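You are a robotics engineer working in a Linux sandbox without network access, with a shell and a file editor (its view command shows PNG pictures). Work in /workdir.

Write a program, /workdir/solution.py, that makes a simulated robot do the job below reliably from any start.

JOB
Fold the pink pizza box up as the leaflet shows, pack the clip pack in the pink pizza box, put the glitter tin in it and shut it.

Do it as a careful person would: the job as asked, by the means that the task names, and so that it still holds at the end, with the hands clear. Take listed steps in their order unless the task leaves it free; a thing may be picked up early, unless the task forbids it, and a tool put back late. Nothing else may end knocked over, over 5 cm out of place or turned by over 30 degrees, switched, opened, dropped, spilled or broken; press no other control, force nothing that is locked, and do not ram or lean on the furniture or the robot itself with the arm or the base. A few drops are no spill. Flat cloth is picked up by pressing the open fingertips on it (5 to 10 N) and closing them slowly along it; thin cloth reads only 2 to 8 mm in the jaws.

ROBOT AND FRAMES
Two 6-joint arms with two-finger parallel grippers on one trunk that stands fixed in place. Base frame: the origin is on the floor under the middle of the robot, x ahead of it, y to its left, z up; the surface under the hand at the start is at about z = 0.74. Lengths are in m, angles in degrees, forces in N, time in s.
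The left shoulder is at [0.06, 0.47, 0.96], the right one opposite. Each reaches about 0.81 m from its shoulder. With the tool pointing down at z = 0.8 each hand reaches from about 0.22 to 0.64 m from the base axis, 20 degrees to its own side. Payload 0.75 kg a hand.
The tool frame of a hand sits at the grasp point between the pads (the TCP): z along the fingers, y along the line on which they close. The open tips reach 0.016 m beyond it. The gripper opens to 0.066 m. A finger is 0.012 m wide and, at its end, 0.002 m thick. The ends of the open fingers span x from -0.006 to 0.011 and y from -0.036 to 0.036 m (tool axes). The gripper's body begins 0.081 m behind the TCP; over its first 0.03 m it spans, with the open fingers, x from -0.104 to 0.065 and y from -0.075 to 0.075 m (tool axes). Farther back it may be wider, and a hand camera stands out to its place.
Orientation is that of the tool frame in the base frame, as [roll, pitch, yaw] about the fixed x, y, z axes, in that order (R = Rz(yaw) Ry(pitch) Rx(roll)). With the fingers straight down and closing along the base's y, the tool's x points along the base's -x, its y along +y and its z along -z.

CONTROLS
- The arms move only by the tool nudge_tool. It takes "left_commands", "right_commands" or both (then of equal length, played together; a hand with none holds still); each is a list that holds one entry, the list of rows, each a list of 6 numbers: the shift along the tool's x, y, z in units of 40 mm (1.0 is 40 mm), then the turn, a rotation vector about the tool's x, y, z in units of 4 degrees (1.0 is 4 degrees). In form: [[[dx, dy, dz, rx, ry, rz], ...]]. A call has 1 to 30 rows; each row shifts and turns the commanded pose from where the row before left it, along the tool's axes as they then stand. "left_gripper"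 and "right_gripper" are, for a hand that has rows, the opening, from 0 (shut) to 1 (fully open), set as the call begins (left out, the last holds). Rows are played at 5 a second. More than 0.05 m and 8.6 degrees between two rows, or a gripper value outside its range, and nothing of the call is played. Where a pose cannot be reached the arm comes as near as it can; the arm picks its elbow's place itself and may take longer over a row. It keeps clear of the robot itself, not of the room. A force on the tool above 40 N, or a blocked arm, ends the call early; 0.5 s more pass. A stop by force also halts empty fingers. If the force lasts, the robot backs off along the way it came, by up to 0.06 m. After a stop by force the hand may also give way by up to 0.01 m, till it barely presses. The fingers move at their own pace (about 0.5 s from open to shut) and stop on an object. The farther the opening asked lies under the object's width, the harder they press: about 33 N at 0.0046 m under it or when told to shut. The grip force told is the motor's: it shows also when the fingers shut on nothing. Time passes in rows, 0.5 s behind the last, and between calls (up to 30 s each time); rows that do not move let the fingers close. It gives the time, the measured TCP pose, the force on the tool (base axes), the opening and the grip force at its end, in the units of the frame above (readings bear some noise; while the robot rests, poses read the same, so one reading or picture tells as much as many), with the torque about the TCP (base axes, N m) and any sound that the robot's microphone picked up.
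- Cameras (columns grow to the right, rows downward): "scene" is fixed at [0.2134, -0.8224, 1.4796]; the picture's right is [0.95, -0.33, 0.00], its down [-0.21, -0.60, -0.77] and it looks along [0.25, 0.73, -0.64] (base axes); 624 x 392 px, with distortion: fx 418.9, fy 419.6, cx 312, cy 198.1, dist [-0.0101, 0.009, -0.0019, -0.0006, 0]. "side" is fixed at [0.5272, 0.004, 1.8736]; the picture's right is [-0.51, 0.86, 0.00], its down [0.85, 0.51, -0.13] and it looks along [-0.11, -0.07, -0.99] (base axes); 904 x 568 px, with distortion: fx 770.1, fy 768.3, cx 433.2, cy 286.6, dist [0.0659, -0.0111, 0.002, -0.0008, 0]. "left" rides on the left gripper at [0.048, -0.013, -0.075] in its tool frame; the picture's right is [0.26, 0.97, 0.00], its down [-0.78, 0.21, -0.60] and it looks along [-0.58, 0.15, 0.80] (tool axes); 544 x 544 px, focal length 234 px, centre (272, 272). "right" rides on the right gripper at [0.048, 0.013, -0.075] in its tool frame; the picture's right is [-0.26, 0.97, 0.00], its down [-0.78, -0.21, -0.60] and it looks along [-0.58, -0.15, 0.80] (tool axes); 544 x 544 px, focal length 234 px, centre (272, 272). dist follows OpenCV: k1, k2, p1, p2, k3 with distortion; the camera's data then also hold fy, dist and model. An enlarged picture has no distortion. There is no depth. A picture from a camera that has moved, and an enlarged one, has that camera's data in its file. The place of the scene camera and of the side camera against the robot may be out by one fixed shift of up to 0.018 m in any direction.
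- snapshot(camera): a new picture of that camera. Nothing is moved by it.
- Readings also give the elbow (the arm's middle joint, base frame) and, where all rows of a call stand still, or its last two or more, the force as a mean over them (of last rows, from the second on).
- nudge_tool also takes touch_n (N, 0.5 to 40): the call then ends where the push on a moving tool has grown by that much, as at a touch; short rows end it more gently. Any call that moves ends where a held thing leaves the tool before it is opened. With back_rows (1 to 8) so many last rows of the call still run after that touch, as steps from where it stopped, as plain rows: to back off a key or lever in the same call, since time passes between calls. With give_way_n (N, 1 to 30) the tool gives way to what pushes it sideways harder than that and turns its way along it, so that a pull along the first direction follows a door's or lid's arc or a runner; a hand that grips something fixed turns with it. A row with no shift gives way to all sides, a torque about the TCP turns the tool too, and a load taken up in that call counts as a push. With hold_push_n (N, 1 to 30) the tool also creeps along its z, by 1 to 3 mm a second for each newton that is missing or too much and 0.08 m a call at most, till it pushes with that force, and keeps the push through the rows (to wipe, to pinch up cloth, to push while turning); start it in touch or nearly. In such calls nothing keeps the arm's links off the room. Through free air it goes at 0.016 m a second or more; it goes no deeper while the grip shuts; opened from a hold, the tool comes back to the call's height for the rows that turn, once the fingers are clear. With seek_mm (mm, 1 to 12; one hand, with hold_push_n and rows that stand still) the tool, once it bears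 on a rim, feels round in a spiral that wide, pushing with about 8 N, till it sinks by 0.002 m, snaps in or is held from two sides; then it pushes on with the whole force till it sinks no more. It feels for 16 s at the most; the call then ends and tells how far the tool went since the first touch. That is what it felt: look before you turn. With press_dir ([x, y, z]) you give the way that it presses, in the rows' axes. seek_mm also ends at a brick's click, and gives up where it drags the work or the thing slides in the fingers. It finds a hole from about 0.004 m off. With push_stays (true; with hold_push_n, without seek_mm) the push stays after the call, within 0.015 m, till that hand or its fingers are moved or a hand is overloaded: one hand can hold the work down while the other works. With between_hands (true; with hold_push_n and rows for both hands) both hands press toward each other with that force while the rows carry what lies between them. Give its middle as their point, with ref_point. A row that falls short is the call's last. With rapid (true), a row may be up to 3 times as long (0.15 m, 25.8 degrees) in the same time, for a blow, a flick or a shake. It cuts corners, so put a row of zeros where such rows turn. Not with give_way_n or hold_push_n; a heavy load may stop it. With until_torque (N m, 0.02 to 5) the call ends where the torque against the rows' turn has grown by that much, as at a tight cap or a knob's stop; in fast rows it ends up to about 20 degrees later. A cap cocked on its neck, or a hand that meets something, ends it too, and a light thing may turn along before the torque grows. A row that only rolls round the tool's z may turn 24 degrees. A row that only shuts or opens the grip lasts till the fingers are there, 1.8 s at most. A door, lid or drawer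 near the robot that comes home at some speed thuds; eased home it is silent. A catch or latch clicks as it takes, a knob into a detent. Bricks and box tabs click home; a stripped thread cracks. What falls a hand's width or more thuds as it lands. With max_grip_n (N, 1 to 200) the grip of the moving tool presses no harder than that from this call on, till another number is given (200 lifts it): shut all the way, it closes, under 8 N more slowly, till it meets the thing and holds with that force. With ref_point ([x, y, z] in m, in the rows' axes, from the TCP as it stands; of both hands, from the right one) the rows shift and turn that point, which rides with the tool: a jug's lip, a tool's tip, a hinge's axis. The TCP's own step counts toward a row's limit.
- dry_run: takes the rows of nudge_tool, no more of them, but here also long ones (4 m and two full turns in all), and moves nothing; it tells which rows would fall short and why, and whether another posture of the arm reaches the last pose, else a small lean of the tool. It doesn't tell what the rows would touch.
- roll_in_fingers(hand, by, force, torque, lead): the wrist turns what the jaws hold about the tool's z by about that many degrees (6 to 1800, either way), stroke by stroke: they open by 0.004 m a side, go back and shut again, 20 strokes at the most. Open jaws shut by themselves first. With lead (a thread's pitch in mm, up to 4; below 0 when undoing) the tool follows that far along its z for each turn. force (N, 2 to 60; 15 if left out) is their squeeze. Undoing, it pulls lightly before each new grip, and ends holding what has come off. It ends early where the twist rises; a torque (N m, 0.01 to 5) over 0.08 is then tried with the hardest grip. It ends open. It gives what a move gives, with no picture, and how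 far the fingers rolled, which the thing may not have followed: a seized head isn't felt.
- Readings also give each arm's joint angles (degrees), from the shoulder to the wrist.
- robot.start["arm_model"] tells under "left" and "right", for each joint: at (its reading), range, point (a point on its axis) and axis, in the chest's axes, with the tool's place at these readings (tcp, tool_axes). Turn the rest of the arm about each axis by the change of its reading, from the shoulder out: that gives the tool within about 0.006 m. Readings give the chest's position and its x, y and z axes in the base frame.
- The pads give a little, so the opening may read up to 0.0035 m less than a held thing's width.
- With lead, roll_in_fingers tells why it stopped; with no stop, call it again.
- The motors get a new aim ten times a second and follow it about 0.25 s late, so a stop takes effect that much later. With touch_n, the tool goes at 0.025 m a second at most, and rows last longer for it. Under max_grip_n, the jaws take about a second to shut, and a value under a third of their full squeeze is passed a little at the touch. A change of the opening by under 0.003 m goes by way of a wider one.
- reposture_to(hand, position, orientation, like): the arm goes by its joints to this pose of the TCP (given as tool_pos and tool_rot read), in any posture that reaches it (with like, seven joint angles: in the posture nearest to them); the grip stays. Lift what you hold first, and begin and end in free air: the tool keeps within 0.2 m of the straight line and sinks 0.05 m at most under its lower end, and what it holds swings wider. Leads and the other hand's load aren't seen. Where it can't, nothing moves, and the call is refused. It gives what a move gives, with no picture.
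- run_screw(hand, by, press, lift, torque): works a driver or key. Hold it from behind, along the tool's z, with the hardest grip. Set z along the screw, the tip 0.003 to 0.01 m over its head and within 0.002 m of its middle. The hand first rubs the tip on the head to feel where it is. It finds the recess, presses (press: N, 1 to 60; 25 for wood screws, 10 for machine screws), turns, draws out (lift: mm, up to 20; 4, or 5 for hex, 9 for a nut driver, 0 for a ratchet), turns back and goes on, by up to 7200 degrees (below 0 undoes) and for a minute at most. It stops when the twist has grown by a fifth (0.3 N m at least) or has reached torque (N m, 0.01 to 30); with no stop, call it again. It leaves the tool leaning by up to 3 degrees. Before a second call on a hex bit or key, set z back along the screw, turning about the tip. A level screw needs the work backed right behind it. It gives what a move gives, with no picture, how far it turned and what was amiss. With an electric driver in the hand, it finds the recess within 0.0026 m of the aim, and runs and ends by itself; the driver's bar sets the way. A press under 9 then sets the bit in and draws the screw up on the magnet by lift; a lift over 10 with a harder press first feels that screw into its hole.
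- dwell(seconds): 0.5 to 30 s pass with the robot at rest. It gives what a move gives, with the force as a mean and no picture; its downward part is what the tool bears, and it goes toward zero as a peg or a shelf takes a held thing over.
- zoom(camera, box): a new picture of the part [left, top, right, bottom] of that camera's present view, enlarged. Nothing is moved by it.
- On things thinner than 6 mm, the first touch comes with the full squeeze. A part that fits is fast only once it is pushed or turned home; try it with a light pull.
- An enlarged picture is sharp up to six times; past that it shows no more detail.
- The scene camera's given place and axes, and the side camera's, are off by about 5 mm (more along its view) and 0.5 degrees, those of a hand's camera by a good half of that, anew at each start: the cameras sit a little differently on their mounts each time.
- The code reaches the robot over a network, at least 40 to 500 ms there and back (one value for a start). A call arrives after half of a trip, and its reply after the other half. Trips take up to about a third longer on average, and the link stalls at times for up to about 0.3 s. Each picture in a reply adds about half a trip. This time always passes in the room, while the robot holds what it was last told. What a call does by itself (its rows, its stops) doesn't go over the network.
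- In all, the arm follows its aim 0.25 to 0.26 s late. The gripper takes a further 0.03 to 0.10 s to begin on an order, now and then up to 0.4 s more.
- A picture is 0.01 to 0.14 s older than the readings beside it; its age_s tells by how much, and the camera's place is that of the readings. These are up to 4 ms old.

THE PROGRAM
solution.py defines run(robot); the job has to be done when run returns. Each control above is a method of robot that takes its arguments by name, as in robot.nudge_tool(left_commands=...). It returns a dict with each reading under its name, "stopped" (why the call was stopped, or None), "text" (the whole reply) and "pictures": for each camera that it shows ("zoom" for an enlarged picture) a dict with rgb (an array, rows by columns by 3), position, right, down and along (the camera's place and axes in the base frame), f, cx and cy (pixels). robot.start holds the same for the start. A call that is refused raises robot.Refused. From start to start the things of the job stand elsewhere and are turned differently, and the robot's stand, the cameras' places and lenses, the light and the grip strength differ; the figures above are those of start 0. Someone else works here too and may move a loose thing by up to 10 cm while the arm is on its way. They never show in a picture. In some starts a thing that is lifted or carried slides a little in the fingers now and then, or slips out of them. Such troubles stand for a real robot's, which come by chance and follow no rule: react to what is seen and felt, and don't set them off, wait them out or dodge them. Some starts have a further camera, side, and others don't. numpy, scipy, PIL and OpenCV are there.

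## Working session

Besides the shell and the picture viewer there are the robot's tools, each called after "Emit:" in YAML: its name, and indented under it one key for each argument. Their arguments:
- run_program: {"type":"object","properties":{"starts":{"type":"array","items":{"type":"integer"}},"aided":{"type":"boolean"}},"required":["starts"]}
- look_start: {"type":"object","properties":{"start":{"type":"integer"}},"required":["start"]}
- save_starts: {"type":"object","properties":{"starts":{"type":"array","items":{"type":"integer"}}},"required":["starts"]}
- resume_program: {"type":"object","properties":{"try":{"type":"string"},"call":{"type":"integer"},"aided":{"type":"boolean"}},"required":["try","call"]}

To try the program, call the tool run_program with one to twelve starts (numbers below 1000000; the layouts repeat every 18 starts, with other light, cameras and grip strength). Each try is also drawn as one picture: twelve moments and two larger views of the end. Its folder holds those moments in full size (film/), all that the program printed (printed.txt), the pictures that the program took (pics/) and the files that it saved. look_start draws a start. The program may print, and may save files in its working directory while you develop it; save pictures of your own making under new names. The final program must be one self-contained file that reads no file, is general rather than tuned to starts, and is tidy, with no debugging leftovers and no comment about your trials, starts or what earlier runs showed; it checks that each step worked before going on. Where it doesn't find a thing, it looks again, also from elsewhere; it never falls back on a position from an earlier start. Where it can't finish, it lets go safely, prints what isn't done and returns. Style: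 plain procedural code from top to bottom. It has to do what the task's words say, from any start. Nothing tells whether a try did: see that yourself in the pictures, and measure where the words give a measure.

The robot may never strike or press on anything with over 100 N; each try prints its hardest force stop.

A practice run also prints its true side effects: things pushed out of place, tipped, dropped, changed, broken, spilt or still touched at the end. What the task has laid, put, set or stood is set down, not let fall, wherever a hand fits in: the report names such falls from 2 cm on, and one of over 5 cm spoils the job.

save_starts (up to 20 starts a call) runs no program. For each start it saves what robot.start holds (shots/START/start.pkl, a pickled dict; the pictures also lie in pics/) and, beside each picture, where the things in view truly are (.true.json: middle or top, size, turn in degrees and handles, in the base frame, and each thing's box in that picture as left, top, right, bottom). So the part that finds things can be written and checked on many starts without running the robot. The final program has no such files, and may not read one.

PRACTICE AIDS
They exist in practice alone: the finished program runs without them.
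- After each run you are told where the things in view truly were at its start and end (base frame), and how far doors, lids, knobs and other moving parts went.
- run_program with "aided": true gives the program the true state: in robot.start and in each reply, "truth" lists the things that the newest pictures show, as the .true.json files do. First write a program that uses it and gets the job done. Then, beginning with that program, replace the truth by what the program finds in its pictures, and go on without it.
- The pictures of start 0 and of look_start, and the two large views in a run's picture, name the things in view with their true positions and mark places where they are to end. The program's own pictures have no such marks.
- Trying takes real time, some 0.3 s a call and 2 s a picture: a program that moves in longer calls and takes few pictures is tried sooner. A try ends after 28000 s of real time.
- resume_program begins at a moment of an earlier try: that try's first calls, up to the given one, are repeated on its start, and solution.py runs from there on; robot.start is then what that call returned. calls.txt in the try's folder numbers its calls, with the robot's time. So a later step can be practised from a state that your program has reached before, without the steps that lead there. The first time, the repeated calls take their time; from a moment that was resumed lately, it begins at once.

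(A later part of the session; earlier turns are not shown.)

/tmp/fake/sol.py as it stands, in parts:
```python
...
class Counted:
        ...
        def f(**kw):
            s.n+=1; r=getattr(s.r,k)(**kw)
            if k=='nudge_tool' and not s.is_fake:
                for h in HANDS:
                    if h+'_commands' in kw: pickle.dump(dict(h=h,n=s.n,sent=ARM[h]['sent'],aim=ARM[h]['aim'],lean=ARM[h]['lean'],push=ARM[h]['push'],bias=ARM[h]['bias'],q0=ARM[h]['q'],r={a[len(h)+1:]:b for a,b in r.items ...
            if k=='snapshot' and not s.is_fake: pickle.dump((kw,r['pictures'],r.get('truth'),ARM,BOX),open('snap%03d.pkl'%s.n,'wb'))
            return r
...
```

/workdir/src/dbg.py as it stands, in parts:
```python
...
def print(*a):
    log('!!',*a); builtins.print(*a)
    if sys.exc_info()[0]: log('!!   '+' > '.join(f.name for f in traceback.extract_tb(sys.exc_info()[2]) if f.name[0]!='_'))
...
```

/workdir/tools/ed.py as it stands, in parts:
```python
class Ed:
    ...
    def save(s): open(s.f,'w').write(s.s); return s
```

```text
truly, at the start (base frame, m): pink pizza box middle [0.391, -0.077, 0.741], turned 179.0 degrees; clip pack middle [0.44, 0.299, 0.754], turned -63.0 degrees; pink pizza box inside top [0.391, -0.079, 0.743], turned 179.0 degrees; glitter tin middle [0.325, 0.251, 0.754], turned -77.0 degrees; goods tray middle [0.39, 0.278, 0.745], turned -67.0 degrees; pink pizza box right side middle [0.265, -0.076, 0.741], turned to 0.0 degrees (shut 90.0, open 0.0); pink pizza box right front ear middle [0.266, 0.056, 0.741], turned to -0.0 degrees (shut 90.0, open 0.0); pink pizza box front wall middle [0.392, 0.054, 0.741], turned to -0.0 degrees (shut 90.0, open 0.0); pink pizza box inner wall middle [0.392, 0.109, 0.741], turned to 0.0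 degrees (shut 90.0, open 0.0); pink pizza box wall top middle [0.392, 0.082, 0.741], turned to -0.0 degrees (shut 90.0, open 0.0); pink pizza box right back ear middle [0.264, -0.207, 0.741], turned to 0.0 degrees (shut 90.0, open 0.0); pink pizza box back wall middle [0.39, -0.208, 0.741], turned to -0.0 degrees (shut 90.0, open 0.0); pink pizza box left side middle [0.517, -0.078, 0.741], turned to 0.0 degrees (shut 90.0, open 0.0); pink pizza box left front ear middle [0.518, 0.054, 0.741], turned to -0.0 degrees (shut 90.0, open 0.0); pink pizza box left back ear middle [0.516, -0.209, 0.741], turned to 0.0 degrees (shut 90.0, open 0.0); pink pizza box right lid wing middle [0.272, -0.337, 0.741], turned to 0.0 degrees (shut 90.0, open 0.0)
truly, at the end (base frame, m): pink pizza box middle [0.408, -0.096, 0.741], turned -179.0 degrees; clip pack middle [0.364, -0.093, 0.753], turned -179.0 degrees; pink pizza box inside top [0.408, -0.097, 0.743], turned -179.0 degrees; glitter tin middle [0.447, -0.06, 0.753], turned 4.0 degrees; goods tray middle [0.39, 0.278, 0.745], turned -67.0 degrees; pink pizza box wall top middle [0.405, 0.008, 0.791], turned to 81.4 degrees (shut 90.0, open 0.0); pink pizza box right front ear middle [0.332, 0.006, 0.766], turned to 89.6 degrees (shut 90.0, open 0.0); pink pizza box front wall middle [0.405, 0.011, 0.766], turned to 89.5 degrees (shut 90.0, open 0.0); pink pizza box right back ear middle [0.336, -0.201, 0.766], turned to 89.8 degrees (shut 90.0, open 0.0); pink pizza box inner wall middle [0.405, 0.004, 0.767], turned to 97.7 degrees (shut 90.0, open 0.0); pink pizza box lid flap middle [0.405, 0.001, 0.764], turned to 88.7 degrees (shut 90.0, open 0.0); pink pizza box back wall middle [0.41, -0.202, 0.766], turned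 to 90.3 degrees (shut 90.0, open 0.0); pink pizza box left front ear middle [0.477, 0.01, 0.766], turned to 89.6 degrees (shut 90.0, open 0.0); pink pizza box left back ear middle [0.484, -0.196, 0.766], turned to 91.4 degrees (shut 90.0, open 0.0); pink pizza box right side middle [0.306, -0.098, 0.766], turned to 89.7 degrees (shut 90.0, open 0.0); pink pizza box right lid wing middle [0.313, -0.1, 0.768], turned to 95.9 degrees (shut 90.0, open 0.0)
truly, parts that move: pink pizza box right side turns from 90 (shut) to 0 (open) degrees: 0 at the start, 0 to 161.2 on the way, 89.7 at the end; pink pizza box right front ear turns from 90 (shut) to 0 (open) degrees: -0 at the start, -72.7 to 172 on the way, 89.6 at the end; pink pizza box front wall turns from 90 (shut) to 0 (open) degrees: -0 at the start, -0.4 to 90.6 on the way, 89.5 at the end; pink pizza box inner wall turns from 90 (shut) to 0 (open) degrees: 0 at the start, 0 to 110 on the way, 97.7 at the end; pink pizza box wall top turns from 90 (shut) to 0 (open) degrees: -0 at the start, -0.4 to 98.3 on the way, 81.4 at the end; pink pizza box right back ear turns from 90 (shut) to 0 (open) degrees: 0 at the start, -72.9 to 164.7 on the way, 89.8 at the end; pink pizza box back wall turns from 90 (shut) to 0 (open) degrees: -0 at the start, -2.9 to 90.6 on the way, 90.3 at the end; pink pizza box left side turns from 90 (shut) to 0 (open) degrees: 0 at the start, 0 to 149.3 on the way, 89.4 at the end
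The box is folded, packed and shut.

start 71234: the program ran to its end; ended at 937 s after 590 calls; force stops 1, the hardest at 42 N; side effects: none; picture: runs/050_start71234/film.png
truly, at the start (base frame, m): pink pizza box middle [0.28, -0.071, 0.741], turned -169.0 degrees; clip pack middle [0.404, 0.321, 0.754], turned -70.0 degrees; pink pizza box inside top [0.281, -0.073, 0.743], turned -169.0 degrees; glitter tin middle [0.284, 0.286, 0.754], turned -84.0 degrees; goods tray middle [0.351, 0.306, 0.745], turned -74.0 degrees; pink pizza box front wall middle [0.255, 0.058, 0.741], turned to -0.0 degrees (shut 90.0, open 0.0); pink pizza box wall top middle [0.25, 0.085, 0.741], turned to -0.0 degrees (shut 90.0, open 0.0); pink pizza box left side middle [0.404, -0.047, 0.741], turned to 0.0 degrees (shut 90.0, open 0.0); pink pizza box left front ear middle [0.379, 0.083, 0.741], turned to -0.0 degrees (shut 90.0, open 0.0); pink pizza box inner wall middle [0.245, 0.112, 0.741], turned to 0.0 degrees (shut 90.0, open 0.0); pink pizza box right side middle [0.156, -0.095, 0.741], turned to 0.0 degrees (shut 90.0, open 0.0); pink pizza box back wall middle [0.305, -0.2, 0.741], turned to -0.0 degrees (shut 90.0, open 0.0); pink pizza box left back ear middle [0.429, -0.175, 0.741], turned to 0.0 degrees (shut 90.0, open 0.0); pink pizza box right back ear middle [0.181, -0.223, 0.741], turned to 0.0 degrees (shut 90.0, open 0.0); box leaflet middle [0.638, -0.066, 0.873], turned -80.0 degrees; pink pizza box lid middle [0.329, -0.324, 0.741], turned to 0.0 degrees (shut 90.0, open 0.0)
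truly, at the end (base frame, m): pink pizza box middle [0.391, -0.096, 0.741], turned -179.0 degrees; clip pack middle [0.35, -0.091, 0.753], turned 180.0 degrees; pink pizza box inside top [0.391, -0.097, 0.743], turned -179.0 degrees; glitter tin middle [0.434, -0.061, 0.753], turned -15.0 degrees; goods tray middle [0.352, 0.306, 0.745], turned -74.0 degrees; pink pizza box wall top middle [0.389, 0.008, 0.791], turned to 81.9 degrees (shut 90.0, open 0.0); pink pizza box front wall middle [0.389, 0.011, 0.766], turned to 89.5 degrees (shut 90.0, open 0.0); pink pizza box right back ear middle [0.318, -0.2, 0.766], turned to 89.7 degrees (shut 90.0, open 0.0); pink pizza box inner wall middle [0.389, 0.004, 0.767], turned to 97.2 degrees (shut 90.0, open 0.0); pink pizza box back wall middle [0.392, -0.202, 0.766], turned to 89.9 degrees (shut 90.0, open 0.0); pink pizza box lid flap middle [0.389, 0.0, 0.764], turned to 88.4 degrees (shut 90.0, open 0.0); pink pizza box left front ear middle [0.462, 0.009, 0.766], turned to 89.6 degrees (shut 90.0, open 0.0); pink pizza box left back ear middle [0.466, -0.197, 0.766], turned to 91.3 degrees (shut 90.0, open 0.0); pink pizza box lid middle [0.391, -0.101, 0.787], turned to 91.9 degrees (shut 90.0, open 0.0); pink pizza box right side middle [0.289, -0.097, 0.766], turned to 89.9 degrees (shut 90.0, open 0.0); pink pizza box right lid wing middle [0.295, -0.099, 0.768], turned to 93.3 degrees (shut 90.0, open 0.0)
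truly, parts that move: pink pizza box front wall turns from 90 (shut) to 0 (open) degrees: -0 at the start, -0.3 to 90.6 on the way, 89.5 at the end; pink pizza box wall top turns from 90 (shut) to 0 (open) degrees: -0 at the start, -0.4 to 98.2 on the way, 81.9 at the end; pink pizza box left side turns from 90 (shut) to 0 (open) degrees: 0 at the start, 0 to 150.1 on the way, 89.5 at the end; pink pizza box left front ear turns from 90 (shut) to 0 (open) degrees: -0 at the start, -33.9 to 167.8 on the way, 89.6 at the end; pink pizza box inner wall turns from 90 (shut) to 0 (open) degrees: 0 at the start, 0 to 109.4 on the way, 97.2 at the end; pink pizza box right side turns from 90 (shut) to 0 (open) degrees: 0 at the start, 0 to 160.9 on the way, 89.9 at the end; pink pizza box back wall turns from 90 (shut) to 0 (open) degrees: -0 at the start, -3.1 to 90.6 on the way, 89.9 at the end; pink pizza box left back ear turns from 90 (shut) to 0 (open) degrees: 0 at the start, -34.5 to 164.6 on the way, 91.3 at the end
Setback at putting in the glitter tin: the left hand has no hold on the glitter tin.
The box is folded, packed and shut.

start 150007: the program ran to its end; ended at 729 s after 560 calls; force stops 3, the hardest at 47 N; side effects: none; picture: runs/050_start150007/film.png
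truly, at the start (base frame, m): pink pizza box middle [0.315, -0.176, 0.741], turned -169.0 degrees; clip pack middle [0.421, 0.137, 0.754], turned -143.0 degrees; pink pizza box inside top [0.315, -0.178, 0.743], turned -169.0 degrees; glitter tin middle [0.352, 0.241, 0.754], turned -157.0 degrees; pink pizza box inner wall middle [0.278, 0.006, 0.741], turned to 0.0 degrees (shut 90.0, open 0.0); pink pizza box wall top middle [0.284, -0.02, 0.741], turned to -0.0 degrees (shut 90.0, open 0.0); pink pizza box front wall middle [0.289, -0.048, 0.741], turned to -0.0 degrees (shut 90.0, open 0.0); pink pizza box right side middle [0.191, -0.201, 0.741], turned to 0.0 degrees (shut 90.0, open 0.0); pink pizza box left side middle [0.439, -0.152, 0.741], turned to 0.0 degrees (shut 90.0, open 0.0); goods tray middle [0.391, 0.183, 0.745], turned -147.0 degrees; pink pizza box back wall middle [0.341, -0.305, 0.741], turned to -0.0 degrees (shut 90.0, open 0.0); pink pizza box right front ear middle [0.165, -0.071, 0.741], turned to -0.0 degrees (shut 90.0, open 0.0); pink pizza box left front ear middle [0.412, -0.022, 0.741], turned to -0.0 degrees (shut 90.0, open 0.0); pink pizza box right back ear middle [0.217, -0.329, 0.741], turned to 0.0 degrees (shut 90.0, open 0.0); pink pizza box left back ear middle [0.464, -0.28, 0.741], turned to 0.0 degrees (shut 90.0, open 0.0); pink pizza box lid middle [0.365, -0.429, 0.741], turned to 0.0 degrees (shut 90.0, open 0.0)
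truly, at the end (base frame, m): pink pizza box middle [0.392, -0.095, 0.741], turned -179.0 degrees; clip pack middle [0.349, -0.093, 0.753], turned -179.0 degrees; pink pizza box inside top [0.392, -0.097, 0.743], turned -179.0 degrees; glitter tin middle [0.432, -0.059, 0.753], turned -80.0 degrees; goods tray middle [0.391, 0.183, 0.745], turned -147.0 degrees; pink pizza box wall top middle [0.391, 0.009, 0.791], turned to 81.5 degrees (shut 90.0, open 0.0); pink pizza box right front ear middle [0.318, 0.008, 0.766], turned to 89.6 degrees (shut 90.0, open 0.0); pink pizza box front wall middle [0.39, 0.012, 0.766], turned to 89.5 degrees (shut 90.0, open 0.0); pink pizza box right back ear middle [0.319, -0.199, 0.766], turned to 89.5 degrees (shut 90.0, open 0.0); pink pizza box inner wall middle [0.391, 0.005, 0.767], turned to 97.6 degrees (shut 90.0, open 0.0); pink pizza box lid flap middle [0.391, 0.001, 0.764], turned to 87.0 degrees (shut 90.0, open 0.0); pink pizza box back wall middle [0.393, -0.202, 0.766], turned to 88.8 degrees (shut 90.0, open 0.0); pink pizza box left front ear middle [0.463, 0.009, 0.766], turned to 89.6 degrees (shut 90.0, open 0.0); pink pizza box left back ear middle [0.467, -0.197, 0.766], turned to 89.5 degrees (shut 90.0, open 0.0); pink pizza box right side middle [0.29, -0.096, 0.766], turned to 89.5 degrees (shut 90.0, open 0.0); pink pizza box lid middle [0.392, -0.101, 0.787], turned to 93.0 degrees (shut 90.0, open 0.0)
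truly, parts that move: pink pizza box inner wall turns from 90 (shut) to 0 (open) degrees: 0 at the start, 0 to 109.3 on the way, 97.6 at the end; pink pizza box wall top turns from 90 (shut) to 0 (open) degrees: -0 at the start, -0.4 to 98.7 on the way, 81.5 at the end; pink pizza box front wall turns from 90 (shut) to 0 (open) degrees: -0 at the start, -0.4 to 91.6 on the way, 89.5 at the end; pink pizza box right side turns from 90 (shut) to 0 (open) degrees: 0 at the start, 0 to 147.8 on the way, 89.5 at the end; pink pizza box left side turns from 90 (shut) to 0 (open) degrees: 0 at the start, 0 to 147.8 on the way, 90 at the end; pink pizza box back wall turns from 90 (shut) to 0 (open) degrees: -0 at the start, -0.2 to 90.6 on the way, 88.8 at the end; pink pizza box right front ear turns from 90 (shut) to 0 (open) degrees: -0 at the start, -29.6 to 171.6 on the way, 89.6 at the end; pink pizza box left front ear turns from 90 (shut) to 0 (open) degrees: -0 at the start, -25.6 to 166.2 on the way, 89.6 at the end
The box is folded, packed and shut.

start 402911: the program ran to its end; ended at 839 s after 542 calls; force stops 1, the hardest at 40 N; side effects: none; picture: runs/050_start402911/film.png
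truly, at the start (base frame, m): pink pizza box middle [0.391, -0.077, 0.741], turned 180.0 degrees; clip pack middle [0.44, 0.299, 0.754], turned -63.0 degrees; pink pizza box inside top [0.391, -0.079, 0.743], turned 180.0 degrees; glitter tin middle [0.325, 0.251, 0.754], turned -77.0 degrees; pink pizza box right side middle [0.265, -0.076, 0.741], turned to 0.0 degrees (shut 90.0, open 0.0); pink pizza box front wall middle [0.392, 0.054, 0.741], turned to -0.0 degrees (shut 90.0, open 0.0); pink pizza box right front ear middle [0.266, 0.057, 0.741], turned to -0.0 degrees (shut 90.0, open 0.0); pink pizza box wall top middle [0.392, 0.082, 0.741], turned to -0.0 degrees (shut 90.0, open 0.0); pink pizza box back wall middle [0.39, -0.208, 0.741], turned to -0.0 degrees (shut 90.0, open 0.0); pink pizza box inner wall middle [0.392, 0.11, 0.741], turned to 0.0 degrees (shut 90.0, open 0.0); pink pizza box left side middle [0.517, -0.078, 0.741], turned to 0.0 degrees (shut 90.0, open 0.0); pink pizza box right back ear middle [0.264, -0.207, 0.741], turned to 0.0 degrees (shut 90.0, open 0.0); pink pizza box left front ear middle [0.518, 0.054, 0.741], turned to -0.0 degrees (shut 90.0, open 0.0); pink pizza box left back ear middle [0.516, -0.209, 0.741], turned to 0.0 degrees (shut 90.0, open 0.0); goods tray middle [0.39, 0.278, 0.745], turned -67.0 degrees; pink pizza box lid middle [0.389, -0.334, 0.741], turned to 0.0 degrees (shut 90.0, open 0.0)
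truly, at the end (base frame, m): pink pizza box middle [0.393, -0.098, 0.741], turned -178.0 degrees; clip pack middle [0.351, -0.098, 0.753], turned -179.0 degrees; pink pizza box inside top [0.393, -0.099, 0.743], turned -178.0 degrees; glitter tin middle [0.434, -0.061, 0.753], turned 0.0 degrees; goods tray middle [0.39, 0.278, 0.745], turned -67.0 degrees; pink pizza box wall top middle [0.39, 0.006, 0.791], turned to 85.0 degrees (shut 90.0, open 0.0); pink pizza box right front ear middle [0.319, 0.004, 0.766], turned to 89.6 degrees (shut 90.0, open 0.0); pink pizza box front wall middle [0.39, 0.009, 0.766], turned to 89.4 degrees (shut 90.0, open 0.0); pink pizza box inner wall middle [0.39, 0.002, 0.767], turned to 94.2 degrees (shut 90.0, open 0.0); pink pizza box right back ear middle [0.322, -0.203, 0.765], turned to 89.7 degrees (shut 90.0, open 0.0); pink pizza box lid flap middle [0.391, -0.001, 0.764], turned to 88.7 degrees (shut 90.0, open 0.0); pink pizza box back wall middle [0.396, -0.204, 0.766], turned to 90.2 degrees (shut 90.0, open 0.0); pink pizza box left front ear middle [0.462, 0.008, 0.766], turned to 89.6 degrees (shut 90.0, open 0.0); pink pizza box left back ear middle [0.47, -0.199, 0.766], turned to 89.7 degrees (shut 90.0, open 0.0); pink pizza box lid middle [0.393, -0.103, 0.787], turned to 91.6 degrees (shut 90.0, open 0.0); pink pizza box right side middle [0.292, -0.1, 0.766], turned to 91.0 degrees (shut 90.0, open 0.0)
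truly, parts that move: pink pizza box right side turns from 90 (shut) to 0 (open) degrees: 0 at the start, 0 to 149.1 on the way, 91 at the end; pink pizza box front wall turns from 90 (shut) to 0 (open) degrees: -0 at the start, -0.7 to 90.6 on the way, 89.4 at the end; pink pizza box right front ear turns from 90 (shut) to 0 (open) degrees: -0 at the start, -31.2 to 171.9 on the way, 89.6 at the end; pink pizza box wall top turns from 90 (shut) to 0 (open) degrees: -0 at the start, -0.5 to 98 on the way, 85 at the end; pink pizza box back wall turns from 90 (shut) to 0 (open) degrees: -0 at the start, -3.1 to 90.6 on the way, 90.2 at the end; pink pizza box inner wall turns from 90 (shut) to 0 (open) degrees: 0 at the start, 0 to 108.1 on the way, 94.2 at the end; pink pizza box left side turns from 90 (shut) to 0 (open) degrees: 0 at the start, 0 to 149.5 on the way, 90.3 at the end; pink pizza box right back ear turns from 90 (shut) to 0 (open) degrees: 0 at the start, -31.5 to 171.5 on the way, 89.7 at the end
The box is folded, packed and shut.

start 583020: the program ran to its end; ended at 1042 s after 664 calls; force stops 3, the hardest at 48 N; side effects: none; picture: runs/050_start583020/film.png
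truly, at the start (base frame, m): pink pizza box middle [0.438, -0.091, 0.741], turned -156.0 degrees; clip pack middle [0.484, 0.325, 0.754], turned -71.0 degrees; pink pizza box inside top [0.439, -0.092, 0.743], turned -156.0 degrees; glitter tin middle [0.364, 0.292, 0.754], turned -85.0 degrees; pink pizza box right front ear middle [0.269, -0.021, 0.741], turned to -0.0 degrees (shut 90.0, open 0.0); pink pizza box right side middle [0.323, -0.142, 0.741], turned to 0.0 degrees (shut 90.0, open 0.0); pink pizza box front wall middle [0.384, 0.029, 0.741], turned to -0.0 degrees (shut 90.0, open 0.0); pink pizza box wall top middle [0.373, 0.055, 0.741], turned to -0.0 degrees (shut 90.0, open 0.0); pink pizza box inner wall middle [0.362, 0.08, 0.741], turned to 0.0 degrees (shut 90.0, open 0.0); goods tray middle [0.431, 0.31, 0.745], turned -75.0 degrees; pink pizza box right back ear middle [0.377, -0.261, 0.741], turned to 0.0 degrees (shut 90.0, open 0.0); pink pizza box left front ear middle [0.499, 0.082, 0.741], turned to -0.0 degrees (shut 90.0, open 0.0); pink pizza box back wall middle [0.492, -0.21, 0.741], turned to -0.0 degrees (shut 90.0, open 0.0); pink pizza box left side middle [0.553, -0.039, 0.741], turned to 0.0 degrees (shut 90.0, open 0.0); pink pizza box left back ear middle [0.606, -0.158, 0.741], turned to 0.0 degrees (shut 90.0, open 0.0); pink pizza box right lid wing middle [0.438, -0.376, 0.741], turned to 0.0 degrees (shut 90.0, open 0.0)
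truly, at the end (base frame, m): pink pizza box middle [0.393, -0.092, 0.741], turned -177.0 degrees; clip pack middle [0.349, -0.088, 0.753], turned -177.0 degrees; pink pizza box inside top [0.393, -0.093, 0.743], turned -177.0 degrees; glitter tin middle [0.432, -0.054, 0.753], turned -7.0 degrees; goods tray middle [0.431, 0.31, 0.745], turned -75.0 degrees; pink pizza box wall top middle [0.388, 0.012, 0.791], turned to 83.0 degrees (shut 90.0, open 0.0); pink pizza box right front ear middle [0.316, 0.008, 0.766], turned to 89.6 degrees (shut 90.0, open 0.0); pink pizza box front wall middle [0.387, 0.015, 0.766], turned to 89.5 degrees (shut 90.0, open 0.0); pink pizza box inner wall middle [0.388, 0.008, 0.767], turned to 96.1 degrees (shut 90.0, open 0.0); pink pizza box lid flap middle [0.388, 0.005, 0.764], turned to 88.7 degrees (shut 90.0, open 0.0); pink pizza box right back ear middle [0.325, -0.199, 0.766], turned to 89.7 degrees (shut 90.0, open 0.0); pink pizza box back wall middle [0.399, -0.198, 0.766], turned to 90.1 degrees (shut 90.0, open 0.0); pink pizza box left front ear middle [0.46, 0.016, 0.766], turned to 89.6 degrees (shut 90.0, open 0.0); pink pizza box left back ear middle [0.473, -0.191, 0.766], turned to 89.7 degrees (shut 90.0, open 0.0); pink pizza box lid middle [0.393, -0.096, 0.787], turned to 91.6 degrees (shut 90.0, open 0.0); pink pizza box right side middle [0.292, -0.097, 0.766], turned to 90.4 degrees (shut 90.0, open 0.0)
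truly, parts that move: pink pizza box right front ear turns from 90 (shut) to 0 (open) degrees: -0 at the start, -57.6 to 172 on the way, 89.6 at the end; pink pizza box right side turns from 90 (shut) to 0 (open) degrees: 0 at the start, 0 to 157.6 on the way, 90.4 at the end; pink pizza box front wall turns from 90 (shut) to 0 (open) degrees: -0 at the start, -0.5 to 90.6 on the way, 89.5 at the end; pink pizza box wall top turns from 90 (shut) to 0 (open) degrees: -0 at the start, -0.4 to 97.2 on the way, 83 at the end; pink pizza box inner wall turns from 90 (shut) to 0 (open) degrees: 0 at the start, 0 to 108.8 on the way, 96.1 at the end; pink pizza box right back ear turns from 90 (shut) to 0 (open) degrees: 0 at the start, -58 to 172 on the way, 89.7 at the end; pink pizza box left front ear turns from 90 (shut) to 0 (open) degrees: -0 at the start, -27.8 to 166.7 on the way, 89.6 at the end; pink pizza box back wall turns from 90 (shut) to 0 (open) degrees: -0 at the start, -2.9 to 90.7 on the way, 90.1 at the end
The box is folded, packed and shut.

start 777001: the program ran to its end; ended at 817 s after 574 calls; force stops 3, the hardest at 44 N; side effects: none; picture: runs/050_start777001/film.png
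truly, at the start (base frame, m): pink pizza box middle [0.315, -0.176, 0.741], turned -169.0 degrees; clip pack middle [0.421, 0.137, 0.754], turned -143.0 degrees; pink pizza box inside top [0.315, -0.178, 0.743], turned -169.0 degrees; glitter tin middle [0.352, 0.241, 0.754], turned -157.0 degrees; goods tray middle [0.391, 0.183, 0.745], turned -147.0 degrees; pink pizza box left side middle [0.439, -0.152, 0.741], turned to 0.0 degrees (shut 90.0, open 0.0); pink pizza box back wall middle [0.341, -0.305, 0.741], turned to -0.0 degrees (shut 90.0, open 0.0); pink pizza box left back ear middle [0.464, -0.28, 0.741], turned to 0.0 degrees (shut 90.0, open 0.0); pink pizza box front wall middle [0.289, -0.048, 0.741], turned to -0.0 degrees (shut 90.0, open 0.0); pink pizza box left front ear middle [0.412, -0.022, 0.741], turned to -0.0 degrees (shut 90.0, open 0.0); pink pizza box right side middle [0.191, -0.201, 0.741], turned to 0.0 degrees (shut 90.0, open 0.0); pink pizza box wall top middle [0.284, -0.02, 0.741], turned to -0.0 degrees (shut 90.0, open 0.0); pink pizza box inner wall middle [0.278, 0.006, 0.741], turned to 0.0 degrees (shut 90.0, open 0.0); pink pizza box right back ear middle [0.217, -0.329, 0.741], turned to 0.0 degrees (shut 90.0, open 0.0); pink pizza box right front ear middle [0.165, -0.071, 0.741], turned to -0.0 degrees (shut 90.0, open 0.0); pink pizza box lid middle [0.365, -0.429, 0.741], turned to 0.0 degrees (shut 90.0, open 0.0)
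truly, at the end (base frame, m): pink pizza box middle [0.392, -0.095, 0.741], turned -179.0 degrees; clip pack middle [0.348, -0.094, 0.753], turned -179.0 degrees; pink pizza box inside top [0.392, -0.097, 0.743], turned -179.0 degrees; glitter tin middle [0.432, -0.06, 0.753], turned -80.0 degrees; goods tray middle [0.391, 0.183, 0.745], turned -147.0 degrees; pink pizza box wall top middle [0.39, 0.008, 0.791], turned to 83.6 degrees (shut 90.0, open 0.0); pink pizza box front wall middle [0.39, 0.012, 0.766], turned to 89.4 degrees (shut 90.0, open 0.0); pink pizza box inner wall middle [0.39, 0.004, 0.767], turned to 95.6 degrees (shut 90.0, open 0.0); pink pizza box right back ear middle [0.32, -0.2, 0.766], turned to 89.6 degrees (shut 90.0, open 0.0); pink pizza box lid flap middle [0.39, 0.001, 0.764], turned to 88.6 degrees (shut 90.0, open 0.0); pink pizza box back wall middle [0.394, -0.202, 0.766], turned to 90.0 degrees (shut 90.0, open 0.0); pink pizza box left front ear middle [0.462, 0.009, 0.766], turned to 89.6 degrees (shut 90.0, open 0.0); pink pizza box left back ear middle [0.468, -0.197, 0.766], turned to 89.6 degrees (shut 90.0, open 0.0); pink pizza box lid middle [0.392, -0.1, 0.787], turned to 91.7 degrees (shut 90.0, open 0.0); pink pizza box right side middle [0.29, -0.097, 0.766], turned to 89.9 degrees (shut 90.0, open 0.0); pink pizza box right lid wing middle [0.295, -0.099, 0.768], turned to 91.1 degrees (shut 90.0, open 0.0)
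truly, parts that move: pink pizza box left side turns from 90 (shut) to 0 (open) degrees: 0 at the start, 0 to 147 on the way, 89.9 at the end; pink pizza box back wall turns from 90 (shut) to 0 (open) degrees: -0 at the start, -0.3 to 90.6 on the way, 90 at the end; pink pizza box left back ear turns from 90 (shut) to 0 (open) degrees: 0 at the start, -25.5 to 171.2 on the way, 89.6 at the end; pink pizza box front wall turns from 90 (shut) to 0 (open) degrees: -0 at the start, -0.7 to 90.7 on the way, 89.4 at the end; pink pizza box left front ear turns from 90 (shut) to 0 (open) degrees: -0 at the start, -25 to 167.8 on the way, 89.6 at the end; pink pizza box right side turns from 90 (shut) to 0 (open) degrees: 0 at the start, 0 to 155.9 on the way, 89.9 at the end; pink pizza box wall top turns from 90 (shut) to 0 (open) degrees: -0 at the start, -0.4 to 97.3 on the way, 83.6 at the end; pink pizza box inner wall turns from 90 (shut) to 0 (open) degrees: 0 at the start, 0 to 107.5 on the way, 95.6 at the end
The box is folded, packed and shut.

start 918273: the program ran to its end; ended at 740 s after 570 calls; force stops 2, the hardest at 43 N; side effects: none; picture: runs/050_start918273/film.png
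truly, at the start (base frame, m): pink pizza box middle [0.468, -0.133, 0.741], turned 177.0 degrees; clip pack middle [0.53, 0.217, 0.754], turned 76.0 degrees; pink pizza box inside top [0.468, -0.135, 0.743], turned 177.0 degrees; glitter tin middle [0.649, 0.178, 0.754], turned 62.0 degrees; pink pizza box right side middle [0.342, -0.126, 0.741], turned to 0.0 degrees (shut 90.0, open 0.0); pink pizza box right back ear middle [0.335, -0.257, 0.741], turned to 0.0 degrees (shut 90.0, open 0.0); pink pizza box right front ear middle [0.35, 0.006, 0.741], turned to -0.0 degrees (shut 90.0, open 0.0); pink pizza box back wall middle [0.46, -0.264, 0.741], turned to -0.0 degrees (shut 90.0, open 0.0); pink pizza box front wall middle [0.475, -0.002, 0.741], turned to -0.0 degrees (shut 90.0, open 0.0); pink pizza box wall top middle [0.477, 0.026, 0.741], turned to -0.0 degrees (shut 90.0, open 0.0); pink pizza box inner wall middle [0.479, 0.053, 0.741], turned to 0.0 degrees (shut 90.0, open 0.0); pink pizza box right lid wing middle [0.337, -0.387, 0.741], turned to 0.0 degrees (shut 90.0, open 0.0); pink pizza box left side middle [0.594, -0.141, 0.741], turned to 0.0 degrees (shut 90.0, open 0.0); pink pizza box lid middle [0.453, -0.39, 0.741], turned to 0.0 degrees (shut 90.0, open 0.0); pink pizza box left back ear middle [0.586, -0.271, 0.741], turned to 0.0 degrees (shut 90.0, open 0.0); pink pizza box left front ear middle [0.601, -0.008, 0.741], turned to -0.0 degrees (shut 90.0, open 0.0)
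truly, at the end (base frame, m): pink pizza box middle [0.4, -0.09, 0.741], turned -177.0 degrees; clip pack middle [0.357, -0.091, 0.753], turned 2.0 degrees; glitter tin middle [0.44, -0.059, 0.753], turned 50.0 degrees; pink pizza box wall top middle [0.395, 0.013, 0.791], turned to 81.7 degrees (shut 90.0, open 0.0); pink pizza box right front ear middle [0.323, 0.01, 0.766], turned to 89.6 degrees (shut 90.0, open 0.0); pink pizza box front wall middle [0.395, 0.017, 0.766], turned to 89.5 degrees (shut 90.0, open 0.0); pink pizza box inner wall middle [0.395, 0.01, 0.767], turned to 97.4 degrees (shut 90.0, open 0.0); pink pizza box lid flap middle [0.395, 0.006, 0.764], turned to 89.0 degrees (shut 90.0, open 0.0); pink pizza box right back ear middle [0.331, -0.196, 0.766], turned to 92.5 degrees (shut 90.0, open 0.0); pink pizza box back wall middle [0.406, -0.196, 0.766], turned to 90.5 degrees (shut 90.0, open 0.0); pink pizza box left front ear middle [0.467, 0.017, 0.766], turned to 89.6 degrees (shut 90.0, open 0.0); pink pizza box left back ear middle [0.479, -0.188, 0.766], turned to 92.5 degrees (shut 90.0, open 0.0); goods tray middle [0.582, 0.2, 0.745], turned 72.0 degrees; pink pizza box lid middle [0.4, -0.094, 0.787], turned to 91.3 degrees (shut 90.0, open 0.0); pink pizza box right side middle [0.299, -0.095, 0.766], turned to 89.5 degrees (shut 90.0, open 0.0); pink pizza box right lid wing middle [0.303, -0.097, 0.768], turned to 89.1 degrees (shut 90.0, open 0.0)
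truly, parts that move: pink pizza box right side turns from 90 (shut) to 0 (open) degrees: 0 at the start, 0 to 149.4 on the way, 89.5 at the end; pink pizza box right back ear turns from 90 (shut) to 0 (open) degrees: 0 at the start, -37.4 to 171.6 on the way, 92.5 at the end; pink pizza box right front ear turns from 90 (shut) to 0 (open) degrees: -0 at the start, -37.3 to 172 on the way, 89.6 at the end; pink pizza box back wall turns from 90 (shut) to 0 (open) degrees: -0 at the start, -3 to 90.6 on the way, 90.5 at the end; pink pizza box front wall turns from 90 (shut) to 0 (open) degrees: -0 at the start, -0.3 to 91.6 on the way, 89.5 at the end; pink pizza box wall top turns from 90 (shut) to 0 (open) degrees: -0 at the start, -0.5 to 98.2 on the way, 81.7 at the end; pink pizza box inner wall turns from 90 (shut) to 0 (open) degrees: 0 at the start, -0.3 to 108.7 on the way, 97.4 at the end; pink pizza box right lid wing turns from 90 (shut) to 0 (open) degrees: 0 at the start, 0 to 163.3 on the way, 89.1 at the end
The box is folded, packed and shut.
```

```bash
cd /workdir && python3 - <<'E'
from PIL import Image, ImageDraw
import glob
S=[336,337,338,339,340,341,71234,150007,402911,583020,777001,918273]
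im=Image.new('RGB',(4*360,4*260))
def put(k,f,t):
    p=Image.open(f).convert('RGB').crop((0,0,544,393)).resize((360,260)); ImageDraw.Draw(p).text((4,4),t,fill=(255,0,0)); im.paste(p,(k%4*360,k//4*260))
for k,s in enumerate(S): put(k,sorted(glob.glob(f'runs/050_start{s}/pics/*_left.png'))[-1],str(s))
L=sorted(glob.glob('runs/050_start71234/pics/*_left.png')); print([f[-12:-9] for f in L[-12:]])
for k,i in enumerate((-7,-5,-4,-2)): put(12+k,L[i],'71234 '+L[i][-12:-9])
im.save('/tmp/ends2.png')
E
tail -62 runs/050_start71234/calls.txt | head -16; cmp solution.py runs/050_start336/solution.py && cmp solution.py runs/049_start324/solution.py && cmp solution.py keep/final3/solution.py && echo same; grep -n -E "^(import|from) " solution.py; grep -n "#" solution.py | cut -c1-170
```

```text
['568', '570', '580', '583', '585', '587', '597', '599', '601', '611', '614', '644']
529 834.2 s snapshot
530 836.7 s reposture_to
531 837.0 s snapshot
532 839.6 s reposture_to
533 839.9 s snapshot
534 843.2 s nudge_tool
535 846.6 s nudge_tool
536 848.2 s nudge_tool
537 850.1 s nudge_tool
538 852.6 s reposture_to
539 853.9 s nudge_tool
540 855.2 s reposture_to
541 856.5 s reposture_to
542 857.5 s nudge_tool
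543 857.8 s snapshot
544 860.3 s reposture_to
same
7:from itertools import cycle
9:import cv2
10:import numpy as np
11:from scipy.optimize import least_squares
12:from scipy.spatial.transform import Rotation
18:# Friction play (rad) and stiffness (N m / rad) of the soft joints.
309:# The blank in mm: u runs away from the robot, v toward the front wall. Parent, hinge point, hinge axis, outline.
330:# Where the middle of the base lies (x, y, heading in rad) and how far each hinge is bent, as last seen.
394:# Brightness from which a picture is washed out, so that pink cannot be told from white.
396:# Where each camera sees its own open fingers: the pixels that were dark in all its pictures.
640:# Half the size of its top (mm), and its print as discs: place along the thing, radius and colour.
683:# Balls that cover the gripper's body, cameras and wrist: x, y, z from the fingertips and radius.
686:# Tilt and roll of the hand, for one view of the box after the other.
865:# Creasing a flat-lying flap: one fingertip stands on the card while the other one carries the flap's edge up and over.
868:# From this angle on, a wall can be gripped to slide the box to a better place.
870:# Extra roll, which lifts the outer fingertip, for one try at a flat flap after the other.
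1031:# The front wall, and the inner wall that rolls down over the ears.
1033:# The leading fingertip's v and z, the tool's roll, the opening and the downward force, as the inner wall is rolled down.
1144:# The back wall and the lid.
1146:# Distance from the lid's hinge, angle of the back wall and of the lid, tilt of the tool, forward and downward force.
1239:# The goods.
1241:# Where the fingertips stand (x, y) and the bearing of the camera's side, for one view of the table after the other.
1316:# The steps of the job. Each one looks first, leaves out what is done, and checks its work, so it can be run again.
1318:# Place of the fingertips (x, y of the left hand, y of the right one, height), tilt and roll, for the views of the flat blank.
1321:# Poses of the box at which the arms have room for each part of the work.
1457:    # A wing only passes inside its side wall if it leans in about as far as that wall does.
```

View /tmp/ends2.png

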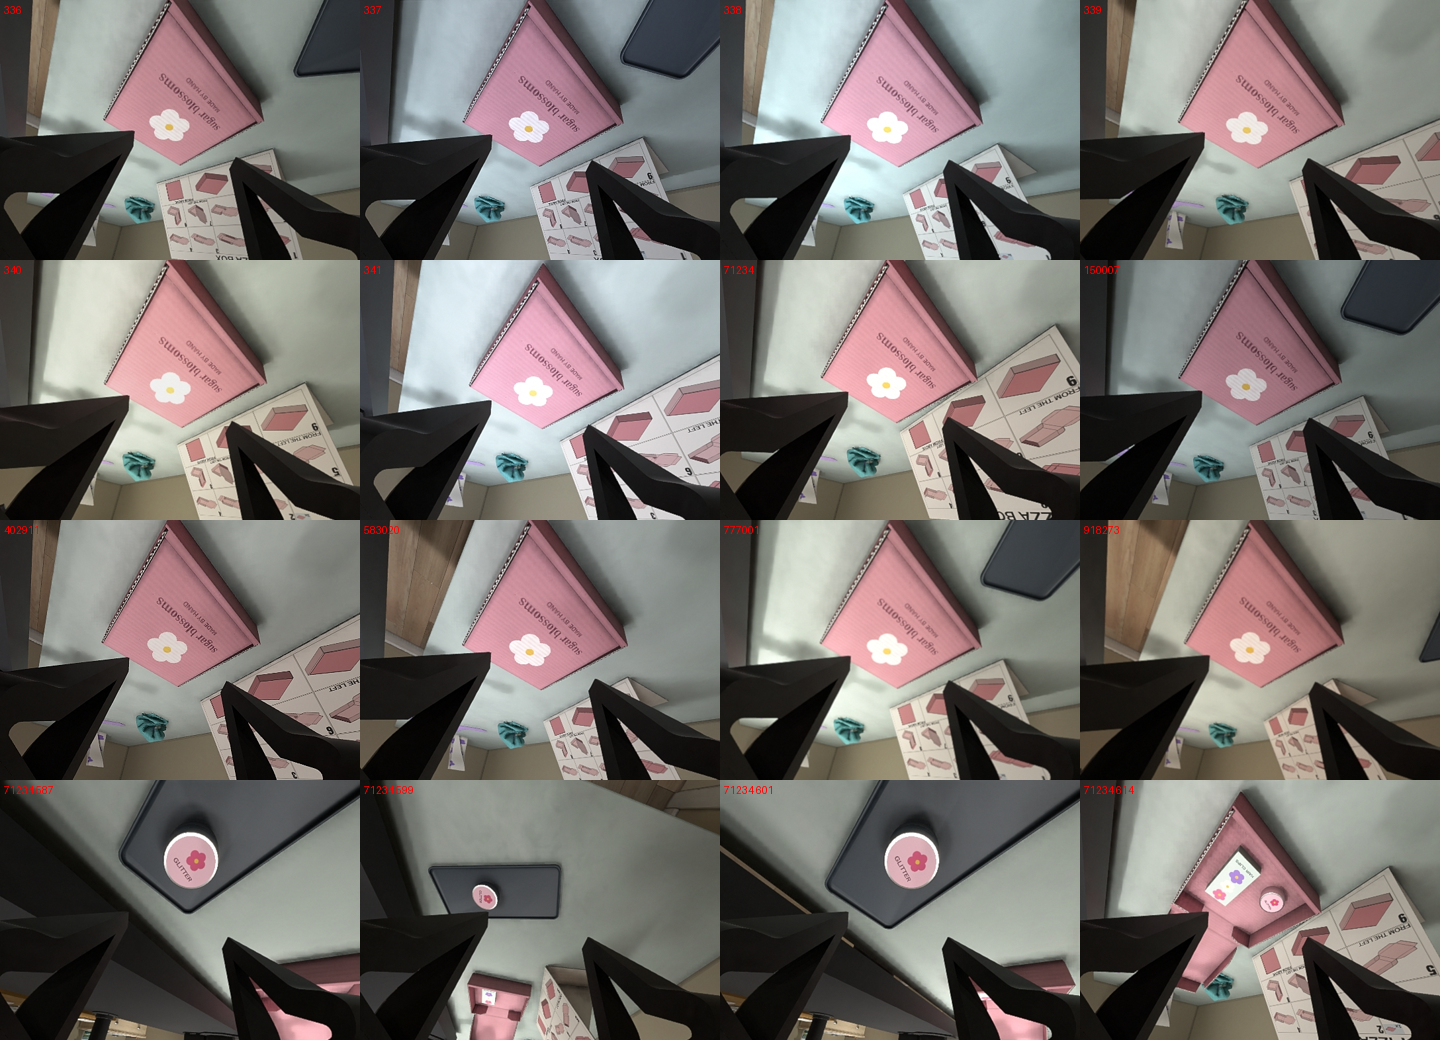

